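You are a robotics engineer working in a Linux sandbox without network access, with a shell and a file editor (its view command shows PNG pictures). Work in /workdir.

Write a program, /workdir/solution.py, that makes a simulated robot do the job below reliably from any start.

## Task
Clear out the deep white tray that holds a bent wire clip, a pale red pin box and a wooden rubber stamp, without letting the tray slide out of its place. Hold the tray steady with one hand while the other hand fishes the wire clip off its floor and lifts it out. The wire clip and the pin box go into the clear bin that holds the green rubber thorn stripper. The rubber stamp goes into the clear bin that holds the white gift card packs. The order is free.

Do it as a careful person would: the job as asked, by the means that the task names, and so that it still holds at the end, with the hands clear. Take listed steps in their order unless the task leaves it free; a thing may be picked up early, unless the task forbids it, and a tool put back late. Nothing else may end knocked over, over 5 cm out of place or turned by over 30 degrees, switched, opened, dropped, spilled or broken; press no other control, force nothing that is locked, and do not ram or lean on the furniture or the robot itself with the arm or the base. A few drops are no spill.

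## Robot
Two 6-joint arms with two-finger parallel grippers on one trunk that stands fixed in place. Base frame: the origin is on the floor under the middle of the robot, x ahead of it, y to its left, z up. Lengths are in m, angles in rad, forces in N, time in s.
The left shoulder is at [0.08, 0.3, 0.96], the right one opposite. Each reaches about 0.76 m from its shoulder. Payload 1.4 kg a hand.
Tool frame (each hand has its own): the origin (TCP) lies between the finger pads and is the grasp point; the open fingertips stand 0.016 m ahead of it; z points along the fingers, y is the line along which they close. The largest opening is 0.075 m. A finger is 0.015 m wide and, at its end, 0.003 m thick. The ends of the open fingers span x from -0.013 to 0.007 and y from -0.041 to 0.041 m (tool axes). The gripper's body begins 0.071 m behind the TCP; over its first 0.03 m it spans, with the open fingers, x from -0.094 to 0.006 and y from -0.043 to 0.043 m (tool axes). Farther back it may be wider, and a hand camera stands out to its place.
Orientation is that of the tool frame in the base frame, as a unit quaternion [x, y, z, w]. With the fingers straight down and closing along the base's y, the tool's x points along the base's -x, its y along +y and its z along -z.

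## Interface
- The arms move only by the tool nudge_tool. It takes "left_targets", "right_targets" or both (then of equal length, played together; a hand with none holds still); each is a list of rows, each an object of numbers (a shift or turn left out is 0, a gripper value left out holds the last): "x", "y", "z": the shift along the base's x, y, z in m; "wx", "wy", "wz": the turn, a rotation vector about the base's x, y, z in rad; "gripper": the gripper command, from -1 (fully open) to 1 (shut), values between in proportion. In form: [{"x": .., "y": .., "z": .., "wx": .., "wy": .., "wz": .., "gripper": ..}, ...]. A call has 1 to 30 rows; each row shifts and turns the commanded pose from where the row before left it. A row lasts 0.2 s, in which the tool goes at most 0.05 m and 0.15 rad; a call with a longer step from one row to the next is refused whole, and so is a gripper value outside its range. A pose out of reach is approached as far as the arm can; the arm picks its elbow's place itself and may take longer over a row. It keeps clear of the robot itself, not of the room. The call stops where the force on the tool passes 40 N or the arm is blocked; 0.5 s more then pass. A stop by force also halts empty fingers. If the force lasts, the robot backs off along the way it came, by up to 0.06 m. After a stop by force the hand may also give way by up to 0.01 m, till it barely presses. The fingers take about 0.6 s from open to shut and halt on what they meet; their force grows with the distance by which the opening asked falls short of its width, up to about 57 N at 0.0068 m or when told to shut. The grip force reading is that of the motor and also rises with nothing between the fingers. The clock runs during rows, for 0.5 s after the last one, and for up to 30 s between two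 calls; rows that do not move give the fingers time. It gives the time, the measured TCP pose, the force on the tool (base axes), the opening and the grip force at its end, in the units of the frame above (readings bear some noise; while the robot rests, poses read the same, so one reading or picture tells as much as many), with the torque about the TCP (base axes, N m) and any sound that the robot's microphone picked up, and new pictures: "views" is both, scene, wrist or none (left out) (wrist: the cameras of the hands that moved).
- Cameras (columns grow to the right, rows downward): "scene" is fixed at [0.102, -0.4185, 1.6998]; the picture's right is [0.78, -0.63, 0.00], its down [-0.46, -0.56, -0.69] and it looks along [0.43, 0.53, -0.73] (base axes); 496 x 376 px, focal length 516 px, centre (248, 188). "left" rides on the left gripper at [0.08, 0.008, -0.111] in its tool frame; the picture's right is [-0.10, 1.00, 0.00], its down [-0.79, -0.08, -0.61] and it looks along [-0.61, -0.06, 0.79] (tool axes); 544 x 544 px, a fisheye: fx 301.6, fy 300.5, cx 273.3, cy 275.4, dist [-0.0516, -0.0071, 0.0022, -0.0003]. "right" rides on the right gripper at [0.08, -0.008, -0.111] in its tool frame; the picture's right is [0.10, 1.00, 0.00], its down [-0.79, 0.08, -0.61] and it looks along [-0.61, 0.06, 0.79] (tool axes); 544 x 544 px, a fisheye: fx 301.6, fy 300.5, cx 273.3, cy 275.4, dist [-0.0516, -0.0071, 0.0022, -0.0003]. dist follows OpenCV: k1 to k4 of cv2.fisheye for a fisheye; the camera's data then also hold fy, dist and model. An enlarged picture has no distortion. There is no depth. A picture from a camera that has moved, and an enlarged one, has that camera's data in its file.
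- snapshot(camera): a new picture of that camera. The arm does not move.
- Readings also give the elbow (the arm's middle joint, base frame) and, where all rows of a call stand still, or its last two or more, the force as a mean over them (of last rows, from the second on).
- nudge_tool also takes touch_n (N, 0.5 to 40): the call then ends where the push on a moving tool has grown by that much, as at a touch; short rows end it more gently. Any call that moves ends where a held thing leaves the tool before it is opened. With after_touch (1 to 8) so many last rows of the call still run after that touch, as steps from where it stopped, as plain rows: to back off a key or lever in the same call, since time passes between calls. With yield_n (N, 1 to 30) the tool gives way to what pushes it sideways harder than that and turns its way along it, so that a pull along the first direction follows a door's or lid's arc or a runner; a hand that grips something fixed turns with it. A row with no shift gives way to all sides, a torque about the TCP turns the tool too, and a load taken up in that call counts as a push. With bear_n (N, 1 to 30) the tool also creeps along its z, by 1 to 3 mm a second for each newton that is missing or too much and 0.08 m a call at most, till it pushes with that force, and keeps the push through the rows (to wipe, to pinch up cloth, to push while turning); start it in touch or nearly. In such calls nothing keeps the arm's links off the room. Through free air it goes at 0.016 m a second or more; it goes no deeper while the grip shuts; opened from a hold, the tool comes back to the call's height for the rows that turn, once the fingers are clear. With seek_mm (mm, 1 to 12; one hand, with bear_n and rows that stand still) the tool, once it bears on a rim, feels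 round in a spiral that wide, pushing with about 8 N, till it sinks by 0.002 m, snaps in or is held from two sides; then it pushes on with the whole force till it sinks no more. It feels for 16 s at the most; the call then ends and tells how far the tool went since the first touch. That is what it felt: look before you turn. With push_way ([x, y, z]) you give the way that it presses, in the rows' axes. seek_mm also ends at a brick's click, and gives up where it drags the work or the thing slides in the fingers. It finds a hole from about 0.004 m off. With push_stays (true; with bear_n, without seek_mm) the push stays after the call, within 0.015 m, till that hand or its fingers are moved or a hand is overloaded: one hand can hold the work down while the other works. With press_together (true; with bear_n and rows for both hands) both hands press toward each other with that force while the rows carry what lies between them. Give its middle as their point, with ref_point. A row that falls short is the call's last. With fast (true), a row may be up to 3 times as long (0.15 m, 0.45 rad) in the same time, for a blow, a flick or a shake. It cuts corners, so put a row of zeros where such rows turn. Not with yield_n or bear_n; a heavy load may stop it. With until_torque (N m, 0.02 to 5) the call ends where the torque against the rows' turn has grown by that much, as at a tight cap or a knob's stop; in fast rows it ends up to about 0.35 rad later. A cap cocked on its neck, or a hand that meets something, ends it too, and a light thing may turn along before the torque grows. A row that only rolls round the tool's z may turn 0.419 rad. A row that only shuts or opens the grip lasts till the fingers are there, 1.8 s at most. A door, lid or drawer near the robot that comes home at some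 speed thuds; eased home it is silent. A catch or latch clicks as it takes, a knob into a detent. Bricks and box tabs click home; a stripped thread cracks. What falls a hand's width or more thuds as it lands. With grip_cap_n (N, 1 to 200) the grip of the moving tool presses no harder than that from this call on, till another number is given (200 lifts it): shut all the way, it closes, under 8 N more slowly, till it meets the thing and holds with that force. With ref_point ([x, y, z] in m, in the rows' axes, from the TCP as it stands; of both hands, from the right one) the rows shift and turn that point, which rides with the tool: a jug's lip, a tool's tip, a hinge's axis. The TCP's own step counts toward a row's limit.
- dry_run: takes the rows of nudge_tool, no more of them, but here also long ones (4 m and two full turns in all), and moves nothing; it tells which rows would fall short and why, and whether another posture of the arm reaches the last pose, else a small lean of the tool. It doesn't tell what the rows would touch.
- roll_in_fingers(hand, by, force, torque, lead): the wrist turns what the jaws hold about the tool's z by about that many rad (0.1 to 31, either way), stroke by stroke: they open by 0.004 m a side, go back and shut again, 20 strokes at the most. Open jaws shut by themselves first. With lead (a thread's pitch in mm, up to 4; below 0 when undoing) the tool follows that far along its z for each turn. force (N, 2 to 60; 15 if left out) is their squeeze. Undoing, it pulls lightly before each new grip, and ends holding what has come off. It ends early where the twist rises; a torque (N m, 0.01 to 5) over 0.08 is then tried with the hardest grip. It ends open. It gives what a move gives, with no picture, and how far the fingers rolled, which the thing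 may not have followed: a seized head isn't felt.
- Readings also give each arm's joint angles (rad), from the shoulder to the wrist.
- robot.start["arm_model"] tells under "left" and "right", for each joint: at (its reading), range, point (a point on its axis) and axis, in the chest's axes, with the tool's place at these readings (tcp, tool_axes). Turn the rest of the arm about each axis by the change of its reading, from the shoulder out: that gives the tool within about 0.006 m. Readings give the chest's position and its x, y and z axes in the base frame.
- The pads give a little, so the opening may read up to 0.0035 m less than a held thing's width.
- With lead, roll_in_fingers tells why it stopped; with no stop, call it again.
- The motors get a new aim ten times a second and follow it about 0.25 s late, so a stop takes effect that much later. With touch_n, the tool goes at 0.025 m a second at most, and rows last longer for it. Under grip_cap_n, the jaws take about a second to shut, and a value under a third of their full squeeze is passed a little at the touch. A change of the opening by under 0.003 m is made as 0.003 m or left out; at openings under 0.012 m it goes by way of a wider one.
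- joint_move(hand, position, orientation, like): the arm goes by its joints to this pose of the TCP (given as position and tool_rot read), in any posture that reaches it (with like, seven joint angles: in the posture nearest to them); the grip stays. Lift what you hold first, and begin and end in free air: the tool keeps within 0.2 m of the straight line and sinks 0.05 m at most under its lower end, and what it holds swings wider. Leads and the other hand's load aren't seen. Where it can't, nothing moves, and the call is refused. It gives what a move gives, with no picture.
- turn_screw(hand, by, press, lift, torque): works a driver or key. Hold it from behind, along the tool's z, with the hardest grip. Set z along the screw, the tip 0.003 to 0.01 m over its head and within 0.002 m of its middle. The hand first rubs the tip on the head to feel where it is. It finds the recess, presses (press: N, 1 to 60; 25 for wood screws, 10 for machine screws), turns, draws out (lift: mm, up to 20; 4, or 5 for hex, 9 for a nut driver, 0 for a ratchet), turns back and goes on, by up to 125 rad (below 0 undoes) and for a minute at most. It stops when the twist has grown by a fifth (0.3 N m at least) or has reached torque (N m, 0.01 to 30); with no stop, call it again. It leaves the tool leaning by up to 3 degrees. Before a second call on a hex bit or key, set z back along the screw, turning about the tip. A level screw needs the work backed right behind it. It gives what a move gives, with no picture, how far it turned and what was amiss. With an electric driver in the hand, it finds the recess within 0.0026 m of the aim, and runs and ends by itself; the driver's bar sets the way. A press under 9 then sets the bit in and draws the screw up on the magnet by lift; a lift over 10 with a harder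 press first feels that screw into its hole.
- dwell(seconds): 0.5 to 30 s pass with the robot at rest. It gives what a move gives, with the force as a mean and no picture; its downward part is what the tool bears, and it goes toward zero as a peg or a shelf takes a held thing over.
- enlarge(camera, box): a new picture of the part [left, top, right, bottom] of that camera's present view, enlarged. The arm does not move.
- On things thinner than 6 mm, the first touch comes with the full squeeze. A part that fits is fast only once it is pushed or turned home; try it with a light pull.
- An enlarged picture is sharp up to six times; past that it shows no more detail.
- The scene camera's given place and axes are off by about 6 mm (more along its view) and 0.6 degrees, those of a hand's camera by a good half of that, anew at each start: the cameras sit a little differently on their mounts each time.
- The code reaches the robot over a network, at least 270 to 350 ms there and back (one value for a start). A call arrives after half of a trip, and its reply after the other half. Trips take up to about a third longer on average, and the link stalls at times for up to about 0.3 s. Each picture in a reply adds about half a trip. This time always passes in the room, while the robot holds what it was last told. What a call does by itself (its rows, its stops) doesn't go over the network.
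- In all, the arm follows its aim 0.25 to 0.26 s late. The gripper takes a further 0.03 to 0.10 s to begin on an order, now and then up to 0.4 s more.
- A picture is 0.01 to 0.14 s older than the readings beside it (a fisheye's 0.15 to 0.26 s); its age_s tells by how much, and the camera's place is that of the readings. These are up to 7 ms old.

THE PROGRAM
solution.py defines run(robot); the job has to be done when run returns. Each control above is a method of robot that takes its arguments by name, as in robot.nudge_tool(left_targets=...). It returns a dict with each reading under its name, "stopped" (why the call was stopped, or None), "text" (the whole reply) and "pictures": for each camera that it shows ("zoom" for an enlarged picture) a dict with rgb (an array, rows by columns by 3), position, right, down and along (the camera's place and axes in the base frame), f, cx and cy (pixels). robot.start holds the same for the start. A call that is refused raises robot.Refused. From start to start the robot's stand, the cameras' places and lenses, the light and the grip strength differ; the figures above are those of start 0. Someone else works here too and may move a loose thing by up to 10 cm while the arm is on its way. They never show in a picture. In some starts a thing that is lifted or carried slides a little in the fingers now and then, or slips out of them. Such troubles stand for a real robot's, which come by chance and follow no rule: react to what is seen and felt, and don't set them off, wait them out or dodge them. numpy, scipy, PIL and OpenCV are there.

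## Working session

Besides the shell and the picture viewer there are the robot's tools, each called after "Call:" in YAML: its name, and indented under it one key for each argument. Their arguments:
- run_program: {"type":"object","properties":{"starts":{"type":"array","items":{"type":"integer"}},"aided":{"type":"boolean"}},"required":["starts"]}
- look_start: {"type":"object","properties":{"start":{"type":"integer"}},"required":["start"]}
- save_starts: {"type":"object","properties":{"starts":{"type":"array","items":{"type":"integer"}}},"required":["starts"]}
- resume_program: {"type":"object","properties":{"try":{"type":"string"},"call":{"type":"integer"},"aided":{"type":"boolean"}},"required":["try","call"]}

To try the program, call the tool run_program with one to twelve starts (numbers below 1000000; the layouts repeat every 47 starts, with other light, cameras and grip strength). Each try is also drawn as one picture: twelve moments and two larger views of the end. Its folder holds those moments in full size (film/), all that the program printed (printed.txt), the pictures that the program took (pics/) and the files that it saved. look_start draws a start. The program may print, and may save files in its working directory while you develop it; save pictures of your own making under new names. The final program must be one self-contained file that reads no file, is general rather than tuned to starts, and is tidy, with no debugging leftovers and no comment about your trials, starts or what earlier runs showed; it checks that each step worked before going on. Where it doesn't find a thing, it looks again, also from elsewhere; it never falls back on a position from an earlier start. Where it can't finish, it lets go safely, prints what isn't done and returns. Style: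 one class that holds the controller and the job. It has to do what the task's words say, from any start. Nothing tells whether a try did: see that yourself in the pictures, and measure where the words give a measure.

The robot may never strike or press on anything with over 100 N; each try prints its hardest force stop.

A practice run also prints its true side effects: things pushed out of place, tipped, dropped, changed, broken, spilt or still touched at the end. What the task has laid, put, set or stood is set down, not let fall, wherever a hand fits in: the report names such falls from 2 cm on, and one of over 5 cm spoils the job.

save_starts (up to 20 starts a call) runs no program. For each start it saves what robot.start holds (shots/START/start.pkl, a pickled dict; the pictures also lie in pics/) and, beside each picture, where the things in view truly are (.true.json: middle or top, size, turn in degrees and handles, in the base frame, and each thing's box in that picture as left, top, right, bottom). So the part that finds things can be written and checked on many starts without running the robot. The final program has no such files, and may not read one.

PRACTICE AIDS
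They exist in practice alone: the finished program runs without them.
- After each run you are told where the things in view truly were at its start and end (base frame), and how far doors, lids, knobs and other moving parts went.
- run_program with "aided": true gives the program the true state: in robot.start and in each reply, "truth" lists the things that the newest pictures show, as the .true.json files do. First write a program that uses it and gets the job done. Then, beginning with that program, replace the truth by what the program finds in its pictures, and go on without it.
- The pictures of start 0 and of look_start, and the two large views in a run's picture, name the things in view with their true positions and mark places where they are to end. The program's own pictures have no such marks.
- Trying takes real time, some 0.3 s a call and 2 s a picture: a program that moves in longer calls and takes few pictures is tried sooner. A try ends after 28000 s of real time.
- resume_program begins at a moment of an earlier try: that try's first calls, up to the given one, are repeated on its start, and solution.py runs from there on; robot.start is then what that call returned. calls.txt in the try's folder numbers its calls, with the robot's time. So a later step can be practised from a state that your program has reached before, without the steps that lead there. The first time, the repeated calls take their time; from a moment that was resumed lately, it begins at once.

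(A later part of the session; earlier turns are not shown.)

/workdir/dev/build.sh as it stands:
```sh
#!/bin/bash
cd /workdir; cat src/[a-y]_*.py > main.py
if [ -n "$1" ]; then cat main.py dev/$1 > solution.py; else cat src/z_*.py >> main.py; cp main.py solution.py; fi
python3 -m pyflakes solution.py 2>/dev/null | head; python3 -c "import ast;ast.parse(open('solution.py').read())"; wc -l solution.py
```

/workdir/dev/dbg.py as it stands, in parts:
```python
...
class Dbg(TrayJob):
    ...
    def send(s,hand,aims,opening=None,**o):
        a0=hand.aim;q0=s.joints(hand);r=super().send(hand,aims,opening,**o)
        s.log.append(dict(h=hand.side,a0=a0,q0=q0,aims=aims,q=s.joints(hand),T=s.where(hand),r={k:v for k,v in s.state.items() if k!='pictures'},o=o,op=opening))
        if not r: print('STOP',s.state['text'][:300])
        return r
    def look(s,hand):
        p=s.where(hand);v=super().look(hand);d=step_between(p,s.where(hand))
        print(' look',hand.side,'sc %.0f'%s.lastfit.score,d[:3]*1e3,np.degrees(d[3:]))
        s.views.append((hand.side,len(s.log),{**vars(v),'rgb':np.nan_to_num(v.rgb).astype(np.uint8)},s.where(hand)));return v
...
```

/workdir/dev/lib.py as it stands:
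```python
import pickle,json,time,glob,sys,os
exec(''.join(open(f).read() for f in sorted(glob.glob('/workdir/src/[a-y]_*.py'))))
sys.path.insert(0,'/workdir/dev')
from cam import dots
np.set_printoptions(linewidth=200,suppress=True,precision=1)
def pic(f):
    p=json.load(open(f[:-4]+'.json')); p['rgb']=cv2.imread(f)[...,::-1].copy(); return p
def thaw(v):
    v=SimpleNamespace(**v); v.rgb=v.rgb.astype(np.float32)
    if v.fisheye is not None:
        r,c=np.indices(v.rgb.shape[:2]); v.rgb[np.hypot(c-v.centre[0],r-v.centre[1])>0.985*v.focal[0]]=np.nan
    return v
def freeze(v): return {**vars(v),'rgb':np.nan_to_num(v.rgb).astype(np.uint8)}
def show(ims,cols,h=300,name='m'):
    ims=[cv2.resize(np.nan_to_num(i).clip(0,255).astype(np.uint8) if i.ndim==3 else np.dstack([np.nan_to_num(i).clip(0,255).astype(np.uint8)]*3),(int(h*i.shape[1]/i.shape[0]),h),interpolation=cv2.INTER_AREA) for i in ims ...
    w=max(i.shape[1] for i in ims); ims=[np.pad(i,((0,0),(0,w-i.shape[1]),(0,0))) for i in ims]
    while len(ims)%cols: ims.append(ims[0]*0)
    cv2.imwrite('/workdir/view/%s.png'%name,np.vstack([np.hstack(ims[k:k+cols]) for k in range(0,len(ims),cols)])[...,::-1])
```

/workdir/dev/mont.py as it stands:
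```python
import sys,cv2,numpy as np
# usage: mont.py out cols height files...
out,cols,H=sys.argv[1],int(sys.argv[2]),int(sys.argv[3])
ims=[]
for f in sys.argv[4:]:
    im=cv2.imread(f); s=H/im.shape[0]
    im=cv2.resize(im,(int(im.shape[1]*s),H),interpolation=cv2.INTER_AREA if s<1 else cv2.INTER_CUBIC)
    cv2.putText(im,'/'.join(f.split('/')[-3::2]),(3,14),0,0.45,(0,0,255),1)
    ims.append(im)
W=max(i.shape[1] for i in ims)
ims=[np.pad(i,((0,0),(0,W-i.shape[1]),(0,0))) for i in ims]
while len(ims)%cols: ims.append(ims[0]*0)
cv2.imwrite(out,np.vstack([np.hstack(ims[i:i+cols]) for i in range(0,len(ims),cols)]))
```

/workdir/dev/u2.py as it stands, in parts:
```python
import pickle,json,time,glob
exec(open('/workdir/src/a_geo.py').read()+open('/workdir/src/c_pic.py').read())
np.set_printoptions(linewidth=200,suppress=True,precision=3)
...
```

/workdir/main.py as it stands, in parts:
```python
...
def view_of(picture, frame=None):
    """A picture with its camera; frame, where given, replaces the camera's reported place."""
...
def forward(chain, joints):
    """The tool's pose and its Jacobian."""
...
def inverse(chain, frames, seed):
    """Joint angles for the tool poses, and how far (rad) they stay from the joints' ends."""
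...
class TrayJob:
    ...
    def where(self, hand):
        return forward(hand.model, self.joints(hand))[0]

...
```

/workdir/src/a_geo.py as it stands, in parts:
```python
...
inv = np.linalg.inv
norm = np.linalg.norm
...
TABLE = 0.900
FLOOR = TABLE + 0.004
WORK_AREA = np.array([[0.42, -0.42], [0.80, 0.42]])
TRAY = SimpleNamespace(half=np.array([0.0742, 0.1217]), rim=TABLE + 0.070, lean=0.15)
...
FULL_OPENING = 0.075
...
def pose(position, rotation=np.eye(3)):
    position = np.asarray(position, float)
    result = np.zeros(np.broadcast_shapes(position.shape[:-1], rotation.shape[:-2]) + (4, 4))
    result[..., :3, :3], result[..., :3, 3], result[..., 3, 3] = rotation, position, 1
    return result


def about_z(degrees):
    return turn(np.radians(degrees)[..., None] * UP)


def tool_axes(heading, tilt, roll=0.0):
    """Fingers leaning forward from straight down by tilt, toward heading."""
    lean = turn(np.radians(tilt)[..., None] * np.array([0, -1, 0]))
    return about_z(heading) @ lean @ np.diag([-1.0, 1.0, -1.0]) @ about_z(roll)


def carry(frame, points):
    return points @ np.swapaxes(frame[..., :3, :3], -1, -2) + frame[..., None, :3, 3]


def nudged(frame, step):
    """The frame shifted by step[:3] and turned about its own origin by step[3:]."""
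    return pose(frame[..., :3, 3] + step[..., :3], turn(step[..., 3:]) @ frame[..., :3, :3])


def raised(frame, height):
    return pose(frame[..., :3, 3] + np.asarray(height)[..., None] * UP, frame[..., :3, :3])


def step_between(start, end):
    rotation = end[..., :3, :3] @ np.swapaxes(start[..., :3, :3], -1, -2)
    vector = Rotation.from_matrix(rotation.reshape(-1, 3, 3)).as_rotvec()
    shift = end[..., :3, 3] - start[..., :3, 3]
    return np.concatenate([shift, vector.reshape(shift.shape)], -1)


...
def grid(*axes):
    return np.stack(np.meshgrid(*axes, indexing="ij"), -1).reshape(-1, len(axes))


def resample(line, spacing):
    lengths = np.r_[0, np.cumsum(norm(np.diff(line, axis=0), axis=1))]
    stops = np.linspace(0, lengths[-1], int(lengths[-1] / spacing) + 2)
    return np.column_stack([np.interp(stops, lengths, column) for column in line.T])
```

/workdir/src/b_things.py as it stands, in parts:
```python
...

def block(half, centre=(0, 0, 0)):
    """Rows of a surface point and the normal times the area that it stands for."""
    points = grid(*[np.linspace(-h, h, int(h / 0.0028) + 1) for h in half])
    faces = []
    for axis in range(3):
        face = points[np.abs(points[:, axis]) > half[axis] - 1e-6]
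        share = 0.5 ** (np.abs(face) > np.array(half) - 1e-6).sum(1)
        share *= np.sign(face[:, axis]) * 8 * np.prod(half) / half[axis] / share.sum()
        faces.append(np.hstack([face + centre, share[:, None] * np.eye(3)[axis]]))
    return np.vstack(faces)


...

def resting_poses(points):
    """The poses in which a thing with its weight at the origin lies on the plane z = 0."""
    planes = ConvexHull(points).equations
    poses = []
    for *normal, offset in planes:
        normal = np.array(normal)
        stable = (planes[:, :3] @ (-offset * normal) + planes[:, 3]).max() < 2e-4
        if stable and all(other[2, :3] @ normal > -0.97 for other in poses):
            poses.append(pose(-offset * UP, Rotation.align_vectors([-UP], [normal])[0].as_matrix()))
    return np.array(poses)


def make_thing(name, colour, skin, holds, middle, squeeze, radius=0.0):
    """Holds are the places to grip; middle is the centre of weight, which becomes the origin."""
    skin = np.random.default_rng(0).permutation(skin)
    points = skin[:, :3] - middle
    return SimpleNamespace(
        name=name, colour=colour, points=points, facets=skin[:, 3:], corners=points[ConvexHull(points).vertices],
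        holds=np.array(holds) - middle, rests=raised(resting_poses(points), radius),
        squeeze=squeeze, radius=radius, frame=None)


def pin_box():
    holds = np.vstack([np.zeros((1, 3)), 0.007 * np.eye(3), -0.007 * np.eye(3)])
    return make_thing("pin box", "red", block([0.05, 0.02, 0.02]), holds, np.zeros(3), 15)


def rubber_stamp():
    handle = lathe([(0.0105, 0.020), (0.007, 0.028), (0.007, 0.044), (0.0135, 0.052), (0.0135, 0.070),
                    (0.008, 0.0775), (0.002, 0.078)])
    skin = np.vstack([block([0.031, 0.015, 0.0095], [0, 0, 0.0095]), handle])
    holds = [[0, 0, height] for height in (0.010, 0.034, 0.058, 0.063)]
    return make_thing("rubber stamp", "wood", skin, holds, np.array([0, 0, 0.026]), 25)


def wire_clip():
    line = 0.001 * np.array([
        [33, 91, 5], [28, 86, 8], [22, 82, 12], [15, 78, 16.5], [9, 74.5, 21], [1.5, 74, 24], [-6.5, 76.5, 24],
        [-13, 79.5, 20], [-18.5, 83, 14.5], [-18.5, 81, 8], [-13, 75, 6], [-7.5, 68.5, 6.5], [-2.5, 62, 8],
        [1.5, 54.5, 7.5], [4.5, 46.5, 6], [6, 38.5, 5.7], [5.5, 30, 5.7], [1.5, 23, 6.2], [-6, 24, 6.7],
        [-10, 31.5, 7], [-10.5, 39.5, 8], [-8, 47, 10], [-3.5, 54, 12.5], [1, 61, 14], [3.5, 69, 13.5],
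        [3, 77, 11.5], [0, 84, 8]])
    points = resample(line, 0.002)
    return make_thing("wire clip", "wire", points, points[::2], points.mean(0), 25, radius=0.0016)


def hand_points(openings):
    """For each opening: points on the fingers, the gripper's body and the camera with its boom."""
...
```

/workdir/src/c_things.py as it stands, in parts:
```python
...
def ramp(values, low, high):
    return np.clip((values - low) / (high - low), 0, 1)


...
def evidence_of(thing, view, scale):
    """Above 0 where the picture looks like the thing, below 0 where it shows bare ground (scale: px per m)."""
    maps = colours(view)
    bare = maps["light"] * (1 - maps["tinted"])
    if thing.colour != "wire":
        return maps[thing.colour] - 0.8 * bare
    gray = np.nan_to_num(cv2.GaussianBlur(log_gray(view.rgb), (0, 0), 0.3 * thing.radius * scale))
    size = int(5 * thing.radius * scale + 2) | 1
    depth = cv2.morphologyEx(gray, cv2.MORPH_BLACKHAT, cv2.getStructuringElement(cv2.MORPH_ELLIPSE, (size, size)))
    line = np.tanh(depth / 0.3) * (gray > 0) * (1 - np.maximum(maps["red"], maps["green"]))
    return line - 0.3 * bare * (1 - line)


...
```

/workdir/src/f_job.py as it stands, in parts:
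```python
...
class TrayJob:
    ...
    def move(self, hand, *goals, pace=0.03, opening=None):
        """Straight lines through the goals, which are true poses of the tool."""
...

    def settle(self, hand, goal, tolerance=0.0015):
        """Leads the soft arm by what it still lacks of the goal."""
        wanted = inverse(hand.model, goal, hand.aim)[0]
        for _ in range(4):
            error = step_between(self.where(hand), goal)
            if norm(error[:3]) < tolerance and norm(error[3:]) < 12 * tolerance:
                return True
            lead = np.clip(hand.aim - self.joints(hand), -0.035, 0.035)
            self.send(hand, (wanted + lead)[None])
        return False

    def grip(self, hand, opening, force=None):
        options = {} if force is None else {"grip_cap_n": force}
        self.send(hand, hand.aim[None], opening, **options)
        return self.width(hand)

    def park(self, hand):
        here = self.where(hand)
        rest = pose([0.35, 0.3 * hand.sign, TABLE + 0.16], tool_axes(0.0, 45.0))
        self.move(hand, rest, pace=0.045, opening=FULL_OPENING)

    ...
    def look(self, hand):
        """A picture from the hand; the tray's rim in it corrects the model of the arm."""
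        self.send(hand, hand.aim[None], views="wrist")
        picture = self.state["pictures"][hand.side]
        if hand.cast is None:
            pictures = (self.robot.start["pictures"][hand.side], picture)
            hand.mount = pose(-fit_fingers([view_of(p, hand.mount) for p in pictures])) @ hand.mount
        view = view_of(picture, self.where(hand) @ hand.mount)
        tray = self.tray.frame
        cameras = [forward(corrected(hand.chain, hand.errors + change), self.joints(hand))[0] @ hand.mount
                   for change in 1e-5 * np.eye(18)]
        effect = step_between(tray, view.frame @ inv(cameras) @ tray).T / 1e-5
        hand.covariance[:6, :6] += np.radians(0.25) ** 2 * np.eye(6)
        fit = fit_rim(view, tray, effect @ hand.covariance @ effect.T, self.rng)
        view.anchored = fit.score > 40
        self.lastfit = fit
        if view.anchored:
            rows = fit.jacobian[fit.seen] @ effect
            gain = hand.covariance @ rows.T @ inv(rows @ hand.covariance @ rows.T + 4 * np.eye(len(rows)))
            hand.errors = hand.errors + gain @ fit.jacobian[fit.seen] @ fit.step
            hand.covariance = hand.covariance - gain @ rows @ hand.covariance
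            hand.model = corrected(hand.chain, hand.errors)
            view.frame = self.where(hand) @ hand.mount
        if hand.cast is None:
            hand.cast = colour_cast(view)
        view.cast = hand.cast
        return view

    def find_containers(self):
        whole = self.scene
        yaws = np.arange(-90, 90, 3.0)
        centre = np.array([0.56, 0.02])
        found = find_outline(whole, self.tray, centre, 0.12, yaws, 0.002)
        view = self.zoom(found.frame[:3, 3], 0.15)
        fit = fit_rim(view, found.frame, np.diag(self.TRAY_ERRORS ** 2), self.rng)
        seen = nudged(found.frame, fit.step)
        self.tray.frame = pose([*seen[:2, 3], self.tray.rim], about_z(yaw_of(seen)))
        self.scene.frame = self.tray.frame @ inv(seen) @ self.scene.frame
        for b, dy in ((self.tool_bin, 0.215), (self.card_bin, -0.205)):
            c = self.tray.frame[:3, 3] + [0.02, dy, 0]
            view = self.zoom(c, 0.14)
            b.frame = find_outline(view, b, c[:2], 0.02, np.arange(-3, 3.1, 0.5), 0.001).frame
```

View /workdir/view/m.png

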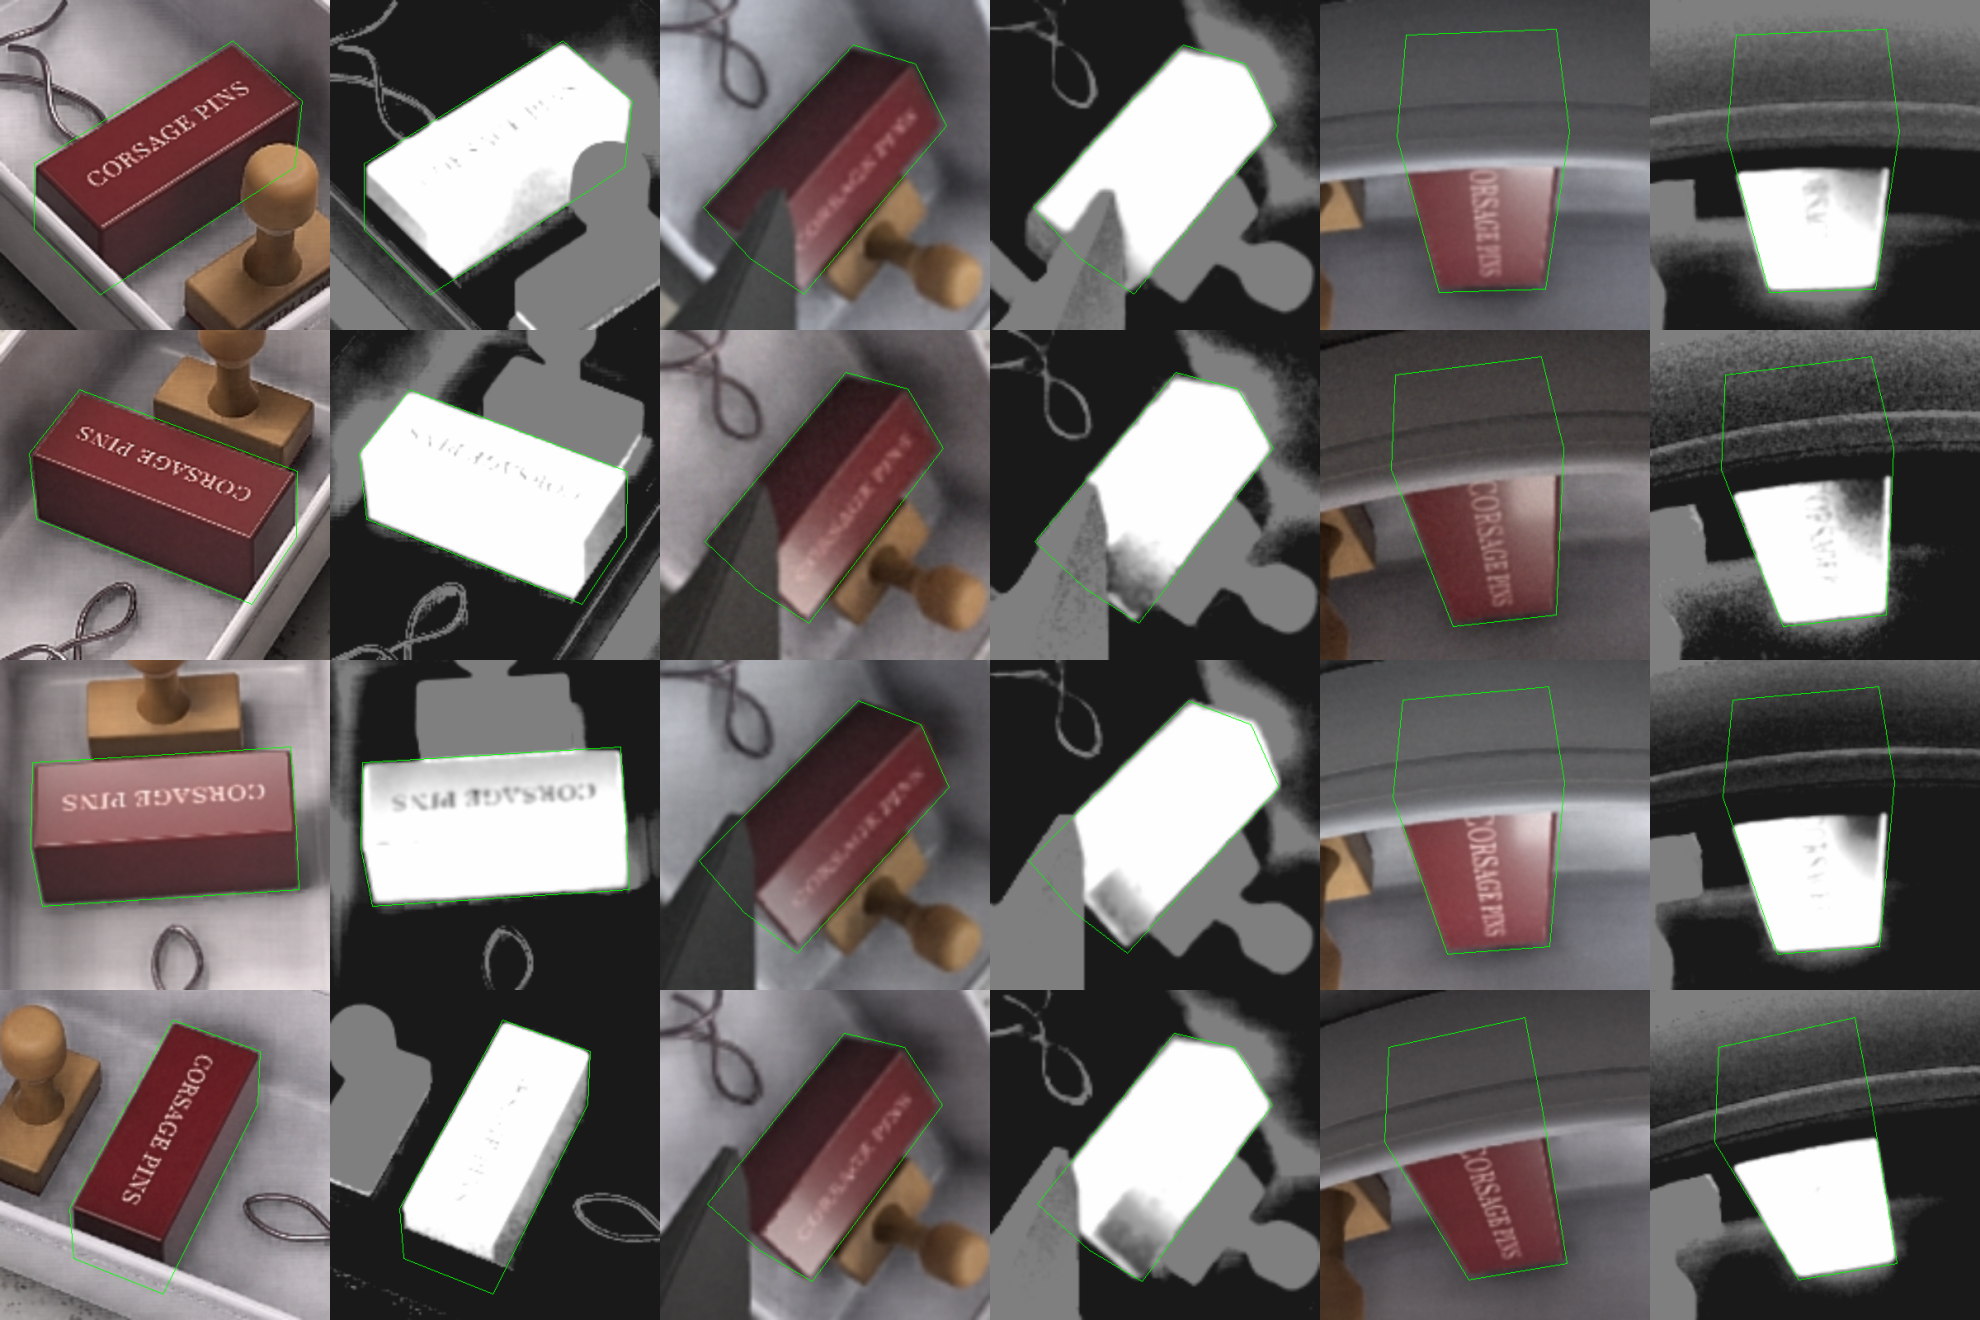

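```bash
cd /workdir; python3 - <<'E'
s=open('src/b_things.py').read()
a=s.index('def block'); b=s.index('def resting_poses')
s=s[:a]+'''def scatter(count):
    """Points in the unit cube, any leading run of which is spread evenly."""
    return np.arange(count)[:, None] * 1.2207440846 ** -np.arange(1.0, 4.0) % 1


def block(half, centre=(0, 0, 0), count=6000):
    """Rows of a surface point and its normal times the area that it stands for."""
    normals = np.vstack([np.eye(3), -np.eye(3)])[np.arange(count) % 6]
    points = np.where(normals, normals, 2 * scatter(count)[np.arange(count) // 6] - 1) * half
    return np.hstack([points + centre, normals * 24 * np.prod(half) / half / count])


def lathe(profile, count):
    """As block, for a round thing about the z axis with this (radius, height) profile."""
    line = resample(np.insert(np.array(profile, float), 1, 0, 1), 0.0005)
    normals = np.cross([0, 1, 0], np.gradient(line, axis=0)) * line[:, :1] * 2 * np.pi * len(line) / count
    along, around, _ = scatter(count).T
    rows = np.stack([line, normals], 1)[(along * len(line)).astype(int)]
    return carry(pose(np.zeros(3), about_z(360 * around)), rows).reshape(-1, 6)


'''+s[b:]
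s=s.replace("    skin = np.random.default_rng(0).permutation(skin)\n","")
s=s.replace("(0.002, 0.078)])","(0.0, 0.078)], 3000)")
s=s.replace("skin = np.vstack([block([0.031, 0.015, 0.0095], [0, 0, 0.0095]), handle])","skin = np.hstack([block([0.031, 0.015, 0.0095], [0, 0, 0.0095], 3000), handle]).reshape(-1, 6)")
s=s.replace("""    points = resample(line, 0.002)
    return make_thing("wire clip", "wire", points, points[::2], points.mean(0), 25, radius=0.0016)""","""    points = resample(line, 0.001)
    points = points[np.argsort(np.arange(len(points)) * 0.618034 % 1)]
    return make_thing("wire clip", "wire", points, points[:55], points.mean(0), 25, radius=0.0016)""")
s=s.replace("""    points = skin[:, :3] - middle
    return SimpleNamespace(
        name=name, colour=colour, points=points, facets=skin[:, 3:], corners=points[ConvexHull(points).vertices],
        holds=np.array(holds) - middle, rests=raised(resting_poses(points), radius),
""","""    points = skin[:, :3] - middle
    directions = grid(*[np.arange(-3, 4)] * 3)
    corners = points[np.unique((directions @ points.T).argmax(1))]
    return SimpleNamespace(
        name=name, colour=colour, points=points, facets=skin[:, 3:], corners=corners,
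        holds=np.array(holds) - middle, rests=raised(resting_poses(corners), radius),
""")
open('src/b_things.py','w').write(s)
s=open('src/c_things.py').read()
s=s.replace('(1 - np.maximum(maps["red"], maps["green"]))','(1 - maps["red"]) * (1 - maps["wood"]) * (1 - maps["green"])')
open('src/c_things.py','w').write(s)
E
python3 - <<'E'
exec(open('/workdir/dev/lib.py').read())
np.set_printoptions(precision=3)
for t in (pin_box(),rubber_stamp(),wire_clip()): print(len(t.points),len(t.corners),norm(t.facets,axis=1).sum()*1e4 if t.facets.size else 0); print(t.rests[:,2])
E
(python3 dev/v3.py box z0,z0l0,z0l0l5 > /tmp/a.txt; python3 dev/v3.py clip z0,z0l0 >> /tmp/a.txt ) &  python3 dev/v3.py stamp z0,z0r0,z0r0r2 > /tmp/b.txt; wait; cat /tmp/a.txt /tmp/b.txt
```

```text
6000 13 192.00000000000006
[[ 0.     0.     1.     0.02 ]
 [ 0.     1.     0.     0.02 ]
 [-0.007 -1.     0.022  0.02 ]
 [-0.    -0.    -1.     0.02 ]
 [ 1.     0.     0.     0.05 ]
 [-1.     0.     0.     0.05 ]]
6000 86 114.29780739548052
[[ 0.     0.     1.     0.026]
 [ 0.002 -1.    -0.028  0.015]
 [-0.     0.999 -0.039  0.015]
 [-0.944  0.005 -0.331  0.027]
 [ 0.062 -0.026 -0.998  0.052]
 [ 0.947 -0.02  -0.321  0.027]
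 [ 0.838 -0.403 -0.367  0.029]]
217 24 0
[[ 0.022  0.002  1.     0.007]
 [-0.09   0.328 -0.94   0.01 ]
 [-0.371  0.306 -0.877  0.01 ]]
[6, 7, 3]
0 z0 m0.93  -0.7  -1.0   0.0 a0 l0 t0.6 | z0l0 m1.92  -0.7  -1.0   0.0 a0 l0 t1.1 | z0l0l5 m2.21  -0.8  -0.8   0.0 a0 l0 t1.6
1 z0 m1.02   0.6  -0.9  -0.0 a0 l0 t0.5 | z0l0 m1.91  -0.6  -0.2   0.1 a0 l0 t1.1 | z0l0l5 m2.23  -1.7  -0.3   0.1 a0 l0 t1.6
11 z0 m0.58   0.8   0.2   0.0 a3 l0 t0.5 | z0l0 m1.51   0.3   0.0  -0.0 a1 l0 t1.1 | z0l0l5 m1.85  -0.3  -0.4   0.0 a1 l0 t1.7
13 z0 m1.10   4.2  -1.0  -0.0 a0 l0 t0.5 | z0l0 m1.91   0.3  -1.2   0.0 a1 l0 t1.1 | z0l0l5 m2.25   0.4  -0.7   0.0 a1 l0 t1.6
19 z0 m1.11  -0.6  -1.4   0.0 a1 l0 t0.5 | z0l0 m2.11  -0.6  -1.5   0.0 a1 l0 t1.0 | z0l0l5 m2.44  -0.7  -1.1   0.0 a1 l0 t1.6
20 z0 m0.90  -1.0   0.1   0.0 a0 l0 t0.5 | z0l0 m1.83  -0.3  -1.6   0.0 a0 l0 t1.0 | z0l0l5 m2.16  -0.3  -1.1   0.0 a0 l0 t1.6
21 z0 m0.93  -1.0  -0.3   0.0 a1 l0 t0.5 | z0l0 m1.91  -1.1  -1.0   0.0 a0 l0 t1.1 | z0l0l5 m2.22  -1.3  -0.9   0.0 a0 l0 t1.7
24 z0 m0.99  -1.2  -1.2   0.0 a1 l0 t0.5 | z0l0 m1.94  -0.0  -0.6   0.0 a0 l0 t1.1 | z0l0l5 m2.28  -0.2  -0.7   0.0 a0 l0 t1.7
26 z0 m0.78  -0.1  -0.2   0.0 a1 l0 t0.5 | z0l0 m1.68   0.1  -0.1  -0.0 a0 l0 t1.1 | z0l0l5 m2.06   0.1  -0.5   0.0 a1 l0 t1.6
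4 z0 m0.86   0.7  -0.8   0.1 a1 l0 t0.6 | z0l0 m1.79   0.9  -1.1   0.0 a0 l0 t1.1 | z0l0l5 m2.17   0.8  -0.9   0.0 a0 l0 t1.7
6 z0 m0.93   0.5  -0.1   0.0 a0 l0 t0.5 | z0l0 m1.87   0.2  -0.4   0.1 a1 l0 t1.1 | z0l0l5 m2.24   0.5  -0.5   0.1 a0 l0 t1.7
9 z0 m1.09   1.8  -1.6   0.0 a1 l0 t0.5 | z0l0 m1.99  -0.1  -1.4   0.0 a0 l0 t1.1 | z0l0l5 m2.34  -0.1  -0.7  -0.0 a1 l0 t1.7
[6, 7, 3]
0 z0 m0.79  -1.9  -1.2  -0.3 a2 l0 t0.3 | z0l0 m1.55  -1.3  -0.3  -1.3 a2 l0 t0.6
1 z0 m0.81   0.0   0.2  -0.3 a2 l0 t0.3 | z0l0 m1.54  -1.0  -0.1  -0.6 a1 l0 t0.6
11 z0 m0.38  -6.8   0.3   2.4 a175 l0 t0.3 | z0l0 m1.20  -1.1   0.4  -0.3 a1 l0 t0.6
13 z0 m0.76  -1.2  -0.9  -0.3 a1 l0 t0.3 | z0l0 m1.52  -1.2   0.2  -0.3 a1 l0 t0.6
19 z0 m0.84  -0.7  -0.0  -0.3 a1 l0 t0.3 | z0l0 m1.62  -1.0  -0.0  -0.3 a1 l0 t0.6
20 z0 m0.63  -1.7  -1.6  -0.3 a2 l0 t0.3 | z0l0 m1.42  -1.4  -0.5  -0.8 a1 l0 t0.6
21 z0 m0.58  -1.3  -0.4  -0.3 a2 l0 t0.3 | z0l0 m1.34  -1.5   0.1  -0.3 a1 l0 t0.6
24 z0 m0.79  -0.8  -0.7  -0.3 a1 l0 t0.3 | z0l0 m1.50   0.2   0.4  -0.3 a1 l0 t0.6
26 z0 m0.83   0.4  -0.1  -0.3 a2 l0 t0.3 | z0l0 m1.58  -1.0  -0.2  -0.3 a1 l0 t0.6
4 z0 m0.71   0.8  -2.2  -0.3 a1 l0 t0.3 | z0l0 m1.46  -0.4  -0.7  -1.9 a1 l0 t0.6
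6 z0 m0.84  -1.2  -1.3  -0.3 a1 l0 t0.3 | z0l0 m1.62  -0.6  -0.7  -0.7 a2 l0 t0.6
9 z0 m0.85  -0.6  -0.2  -0.3 a1 l0 t0.3 | z0l0 m1.66  -0.9  -0.2  -0.3 a1 l0 t0.6
[6, 7, 3]
0 z0 m0.90   2.5   2.8   0.0 a9 l0 t0.6 | z0r0 m1.12   2.3   3.2   0.0 a8 l0 t1.2 | z0r0r2 m1.77   0.6  -1.1   0.0 a1 l0 t1.8
1 z0 m0.91  -1.2  -2.3   0.0 a9 l0 t0.6 | z0r0 m1.19   0.7   0.8   1.0 a2 l0 t1.2 | z0r0r2 m1.90  -0.9  -1.3   0.0 a1 l0 t1.8
11 z0 m0.74   0.0  -3.0   0.0 a1 l0 t0.6 | z0r0 m1.11   0.0  -0.9   0.0 a1 l0 t1.2 | z0r0r2 m1.82   0.3  -0.9   0.0 a1 l0 t1.8
13 z0 m0.89   1.2  -3.3   0.0 a20 l0 t0.6 | z0r0 m1.41   0.6  -1.0   0.0 a5 l0 t1.2 | z0r0r2 m2.13   0.1  -0.2   0.0 a1 l0 t1.8
19 z0 m0.93  -0.0  -2.1   0.0 a3 l0 t0.6 | z0r0 m1.34  -0.1  -0.1   0.0 a1 l0 t1.2 | z0r0r2 m2.07   0.0  -0.4   0.0 a0 l0 t1.7
20 z0 m0.64   3.5  26.5   0.8 a19 l0 t0.6 | z0r0 m1.19   0.7  22.8   2.6 a17 l0 t1.2 | z0r0r2 m1.77   0.3   0.8   0.0 a1 l0 t1.9
21 z0 m0.86  -0.1  -1.3   0.0 a0 l0 t0.6 | z0r0 m1.15   0.0  -0.3   0.0 a0 l0 t1.2 | z0r0r2 m1.80  -0.0  -0.6   0.0 a1 l0 t1.9
24 z0 m0.93  -0.3  -2.2   0.0 a0 l0 t0.6 | z0r0 m1.46  -0.2  -1.4   0.0 a2 l0 t1.2 | z0r0r2 m2.13  -0.5  -0.7   0.0 a1 l0 t1.8
26 z0 m0.91  -1.9  -0.9   0.0 a3 l0 t0.6 | z0r0 m1.42  -1.2  -0.5   0.0 a1 l0 t1.2 | z0r0r2 m2.10  -0.8  -0.7   0.0 a1 l0 t1.8
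4 z0 m0.79  -2.0   2.8   0.0 a16 l0 t0.6 | z0r0 m1.28  -1.1   1.9   0.0 a3 l0 t1.1 | z0r0r2 m1.95  -1.0  -0.0   0.0 a3 l0 t1.7
6 z0 m0.89   0.8   2.6   0.0 a10 l0 t0.6 | z0r0 m1.30   0.7   2.3   0.0 a8 l0 t1.2 | z0r0r2 m1.93   0.6   0.0   0.0 a1 l0 t1.8
9 z0 m0.92   0.1  -2.1   0.0 a4 l0 t0.7 | z0r0 m1.41  -0.3  -0.1   0.0 a1 l0 t1.3 | z0r0r2 m2.11  -0.1  -0.1   0.0 a1 l0 t1.9
```

```bash
cd /workdir; python3 - <<'E'
s=open('src/f_job.py').read()
a=s.index('    def settle'); b=s.index('    def grip')
s=s[:a]+'''    def settle(self, hand, goal, tolerance=0.002, press=0.012):
        """Leads the soft arm by what it still lacks of the goal, downward by press at most."""
        limit = np.repeat([0.015, 0.07], 3)
        for _ in range(4):
            error = step_between(self.where(hand), goal)
            if norm(error[:3]) < tolerance and norm(error[3:]) < 15 * tolerance:
                break
            lead = np.clip(step_between(goal, forward(hand.model, hand.aim)[0]) + error, -limit, limit)
            lead[2] = max(lead[2], -press)
            self.move(hand, nudged(goal, lead), pace=0.004)
        return norm(self.where(hand)[:3, 3] - goal[:3, 3])

'''+s[b:]
a=s.index('    def find_containers')
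s=s[:a]+'''    def look_from(self, hand, eye, sights):
        """Takes the hand's camera to near the eye, turned so that the sights show above the fingers."""
        axes = tool_axes(*grid(np.arange(-90, 91, 15.0), np.arange(20, 71, 10.0), np.arange(-120, 121, 30.0)).T)
        tools = pose(eye - axes @ hand.mount[:3, 3], axes)
        lowest = carry(tools, hand_points(FULL_OPENING))[..., 2].min(-1)
        tools = raised(tools, np.maximum(SAFE_HEIGHT - lowest, 0))
        joints, spare = inverse(hand.model, tools, hand.aim)
        rays = carry(inv(tools @ hand.mount), sights)
        rays /= norm(rays, axis=-1, keepdims=True)
        missed = (ramp(rays[..., 2], 0.75, 0.5) + ramp(rays[..., 1], -0.2, 0.2)).mean(-1)
        cost = missed + 5 * (tools[:, 2, 3] - tools[:, 2, 3].min() > 9) + 0.03 * norm(joints - hand.aim, axis=1)
        cost += 5 * np.maximum(SAFE_HEIGHT - lowest, 0) + 10 * ramp(spare, 0.2, -0.5)
        self.move(hand, tools[cost.argmin()], pace=0.04)
        return self.look(hand)

'''+s[a:]
s=s.replace(" + 5 * (tools[:, 2, 3] - tools[:, 2, 3].min() > 9)","")
s=s.replace("        self.send(hand, hand.aim[None], views=\"wrist\")\n","        self.send(hand, hand.aim[None], views=\"wrist\")\n")
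open('src/f_job.py','w').write(s)
s=open('src/a_geo.py').read()
s=s.replace("WORK_AREA =","SAFE_HEIGHT = TABLE + 0.125\nWORK_AREA =")
open('src/a_geo.py','w').write(s)
E
cat dev/dbg.py > dev/tail_exp3.py; cat >> dev/tail_exp3.py <<'E'
def job(j):
    L,R=j.left,j.right
    j.park(L);j.park(R)
    v=view_of(j.robot.snapshot(camera='scene')['pictures']['scene']);v.cast=j.scene.cast
    j.views.append(('whole',0,{**vars(v),'rgb':v.rgb.astype(np.uint8)},None))
    j.find_containers()
    def pts(*cs): return np.vstack([carry(c.frame,grid([-c.half[0],0,c.half[0]],[-c.half[1],0,c.half[1]],[-.03])) for c in cs])
    for h,b in((R,j.card_bin),(L,j.tool_bin)):
        c=b.frame[:3,3]*[1,1,0]+[0,0,TABLE];t=j.tray.frame[:3,3]*[1,1,0]+[0,0,TABLE]
        for eye,s in((t+[-.07,.13*h.sign,.27],pts(j.tray)),(c+[-.02,.13*h.sign,.21],pts(b,b,j.tray)),(c+[-.17,0,.19],pts(b,b,j.tray)),(c+[-.06,-.13*h.sign,.22],pts(b)),(t+[-.03,.05*h.sign,.22],pts(j.tray))):
            v=j.look_from(h,eye,s)
            if j.robot.start.get('x'): print((v.frame[:3,3]-eye)*1e3)
        j.park(h)
E
sed -i "s/print(' look',hand.side,'sc %.0f'%s.lastfit.score,d\[:3\]\*1e3,np.degrees(d\[3:\]))/print(hand.side[0]+'%.0f/%.0f'%(s.lastfit.score,norm(d[:3])*1e3),end=' ')/" dev/tail_exp3.py
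dev/build.sh tail_exp3.py
```

```text
722 solution.pysed: -e expression #1, char 112: unknown option to 's'
```

Call:
run_program:
  starts: [3]

```text
start 3: the program ran to its end; ended at 66 s after 28 calls; force stops 0; side effects: none; picture: runs/009_start3/film.png
truly, at the start (base frame, m): rubber stamp middle [0.54, -0.005, 0.943], turned 0.0 degrees; card bin middle [0.56, -0.135, 0.934], turned 90.0 degrees; ribbon tray middle [0.54, 0.07, 0.936], turned 90.0 degrees; bent wire clip middle [0.547, 0.125, 0.913], turned 90.0 degrees; tool bin middle [0.56, 0.285, 0.934], turned 90.0 degrees; pin box middle [0.54, 0.055, 0.924], turned 0.0 degrees; gold ring middle [0.527, -0.179, 0.909], turned 130.0 degrees; gold ring middle [0.529, -0.179, 0.912], turned -150.0 degrees; lace roll middle [0.488, 0.325, 0.921], turned 89.0 degrees; gold ring middle [0.528, -0.165, 0.915], turned -90.0 degrees; gold ring middle [0.527, -0.156, 0.909], turned 150.0 degrees; gold ring middle [0.529, -0.156, 0.912], turned -130.0 degrees; gold ring middle [0.551, -0.179, 0.912], turned 170.0 degrees; ring tub middle [0.54, -0.167, 0.926], turned 90.0 degrees; gold ring middle [0.553, -0.179, 0.909], turned 90.0 degrees; gold ring middle [0.552, -0.17, 0.915], turned -110.0 degrees
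truly, at the end (base frame, m): rubber stamp middle [0.54, -0.005, 0.943], turned 0.0 degrees; card bin middle [0.56, -0.135, 0.934], turned 90.0 degrees; ribbon tray middle [0.54, 0.07, 0.936], turned 90.0 degrees; bent wire clip middle [0.547, 0.125, 0.913], turned 90.0 degrees; tool bin middle [0.56, 0.285, 0.934], turned 90.0 degrees; pin box middle [0.54, 0.055, 0.924], turned 0.0 degrees; lace roll middle [0.488, 0.325, 0.921], turned 89.0 degrees; thorn stripper middle [0.549, 0.286, 0.906], turned 89.0 degrees; gold ring middle [0.529, -0.179, 0.912], turned -150.0 degrees; gold ring middle [0.527, -0.179, 0.909], turned 130.0 degrees; gold ring middle [0.528, -0.165, 0.915], turned -90.0 degrees; ring tub middle [0.54, -0.167, 0.926], turned 90.0 degrees; gold ring middle [0.529, -0.156, 0.912], turned -130.0 degrees; gold ring middle [0.527, -0.156, 0.909], turned 150.0 degrees; gold ring middle [0.551, -0.179, 0.912], turned 170.0 degrees; gold ring middle [0.553, -0.179, 0.909], turned 90.0 degrees
 look right sc 105 [ 8.1 -7.8 -4.8] [-0.1  1.  -5.9]
 look right sc 94 [-1.4  3.6 -2.7] [0.2 1.  0.1]
 look right sc 113 [ 0.2 -0.7 -1.2] [-0.5  0.  -0.2]
 look right sc 25 [0. 0. 0.] [0. 0. 0.]
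 look right sc 44 [-2.   4.9  1.9] [ 0.5 -0.1  0.4]
 look left sc 86 [  9.4   5.4 -10.7] [ 3.2  1.1 -7.9]
 look left sc 100 [-0.8 -4.9  5.5] [-0.7  0.6 -0.2]
 look left sc 106 [-1.6  1.  -1.6] [-0.1  0.5 -0.3]
 look left sc 30 [ 0.2 -0.   0.1] [-0.  -0.1  0. ]
 look left sc 50 [ 3.5  3.9 -0.4] [ 0.6 -0.   0.2]
```

```bash
cd /workdir; python3 dev/mont.py view/m.png 5 330 $(ls runs/009_start3/pics/*.png | grep -v 000_ | grep -v zoom | grep -v scene)
```

```text
(no output)
```

View /workdir/view/m.png

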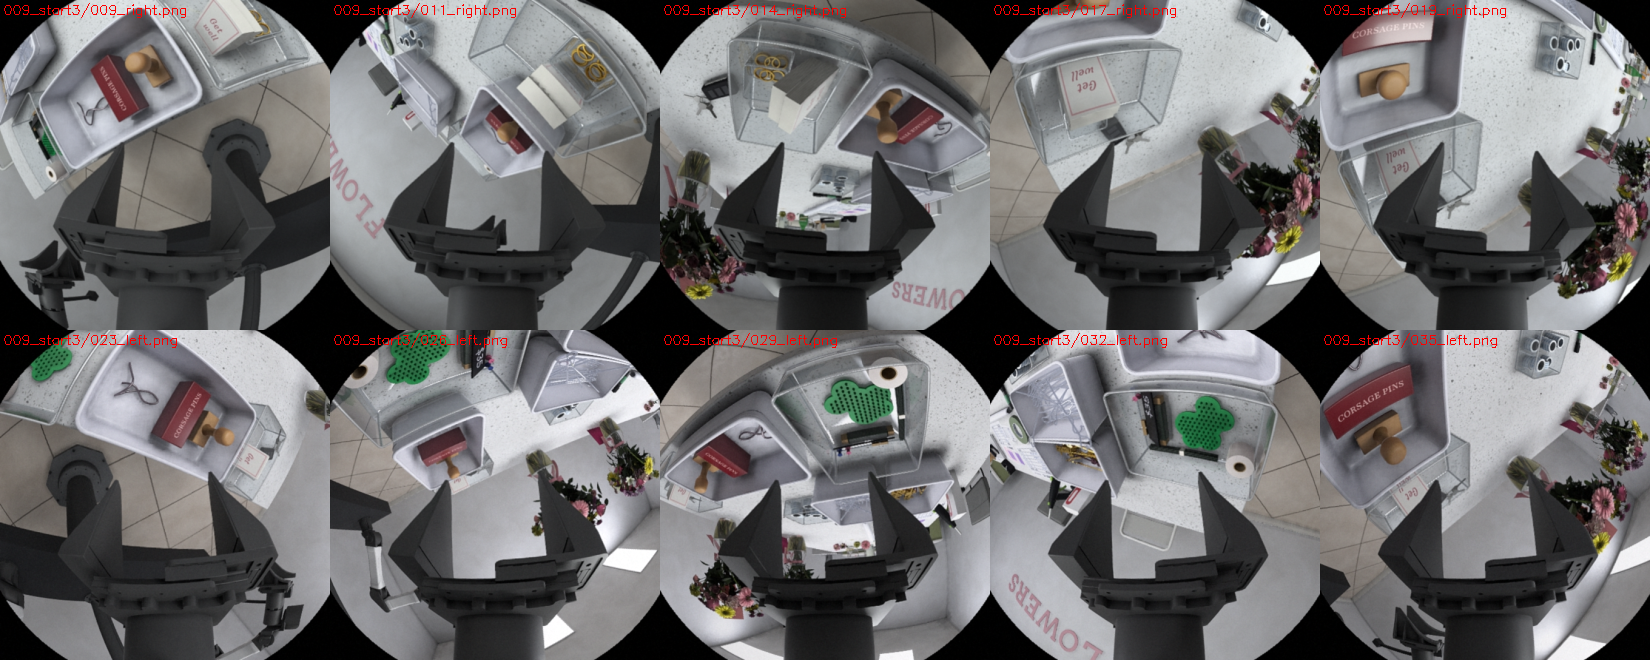

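```bash
cd /workdir; python3 - <<'E'
s=open('dev/tail_exp3.py').read()
s=s.replace("print(' look',hand.side,'sc %.0f'%s.lastfit.score,d[:3]*1e3,np.degrees(d[3:]))","print(hand.side[0]+'%.0f/%.0f'%(s.lastfit.score,norm(d[:3])*1e3),end=' ')")
open('dev/tail_exp3.py','w').write(s)
E
dev/build.sh tail_exp3.py
```

```text
722 solution.py
```

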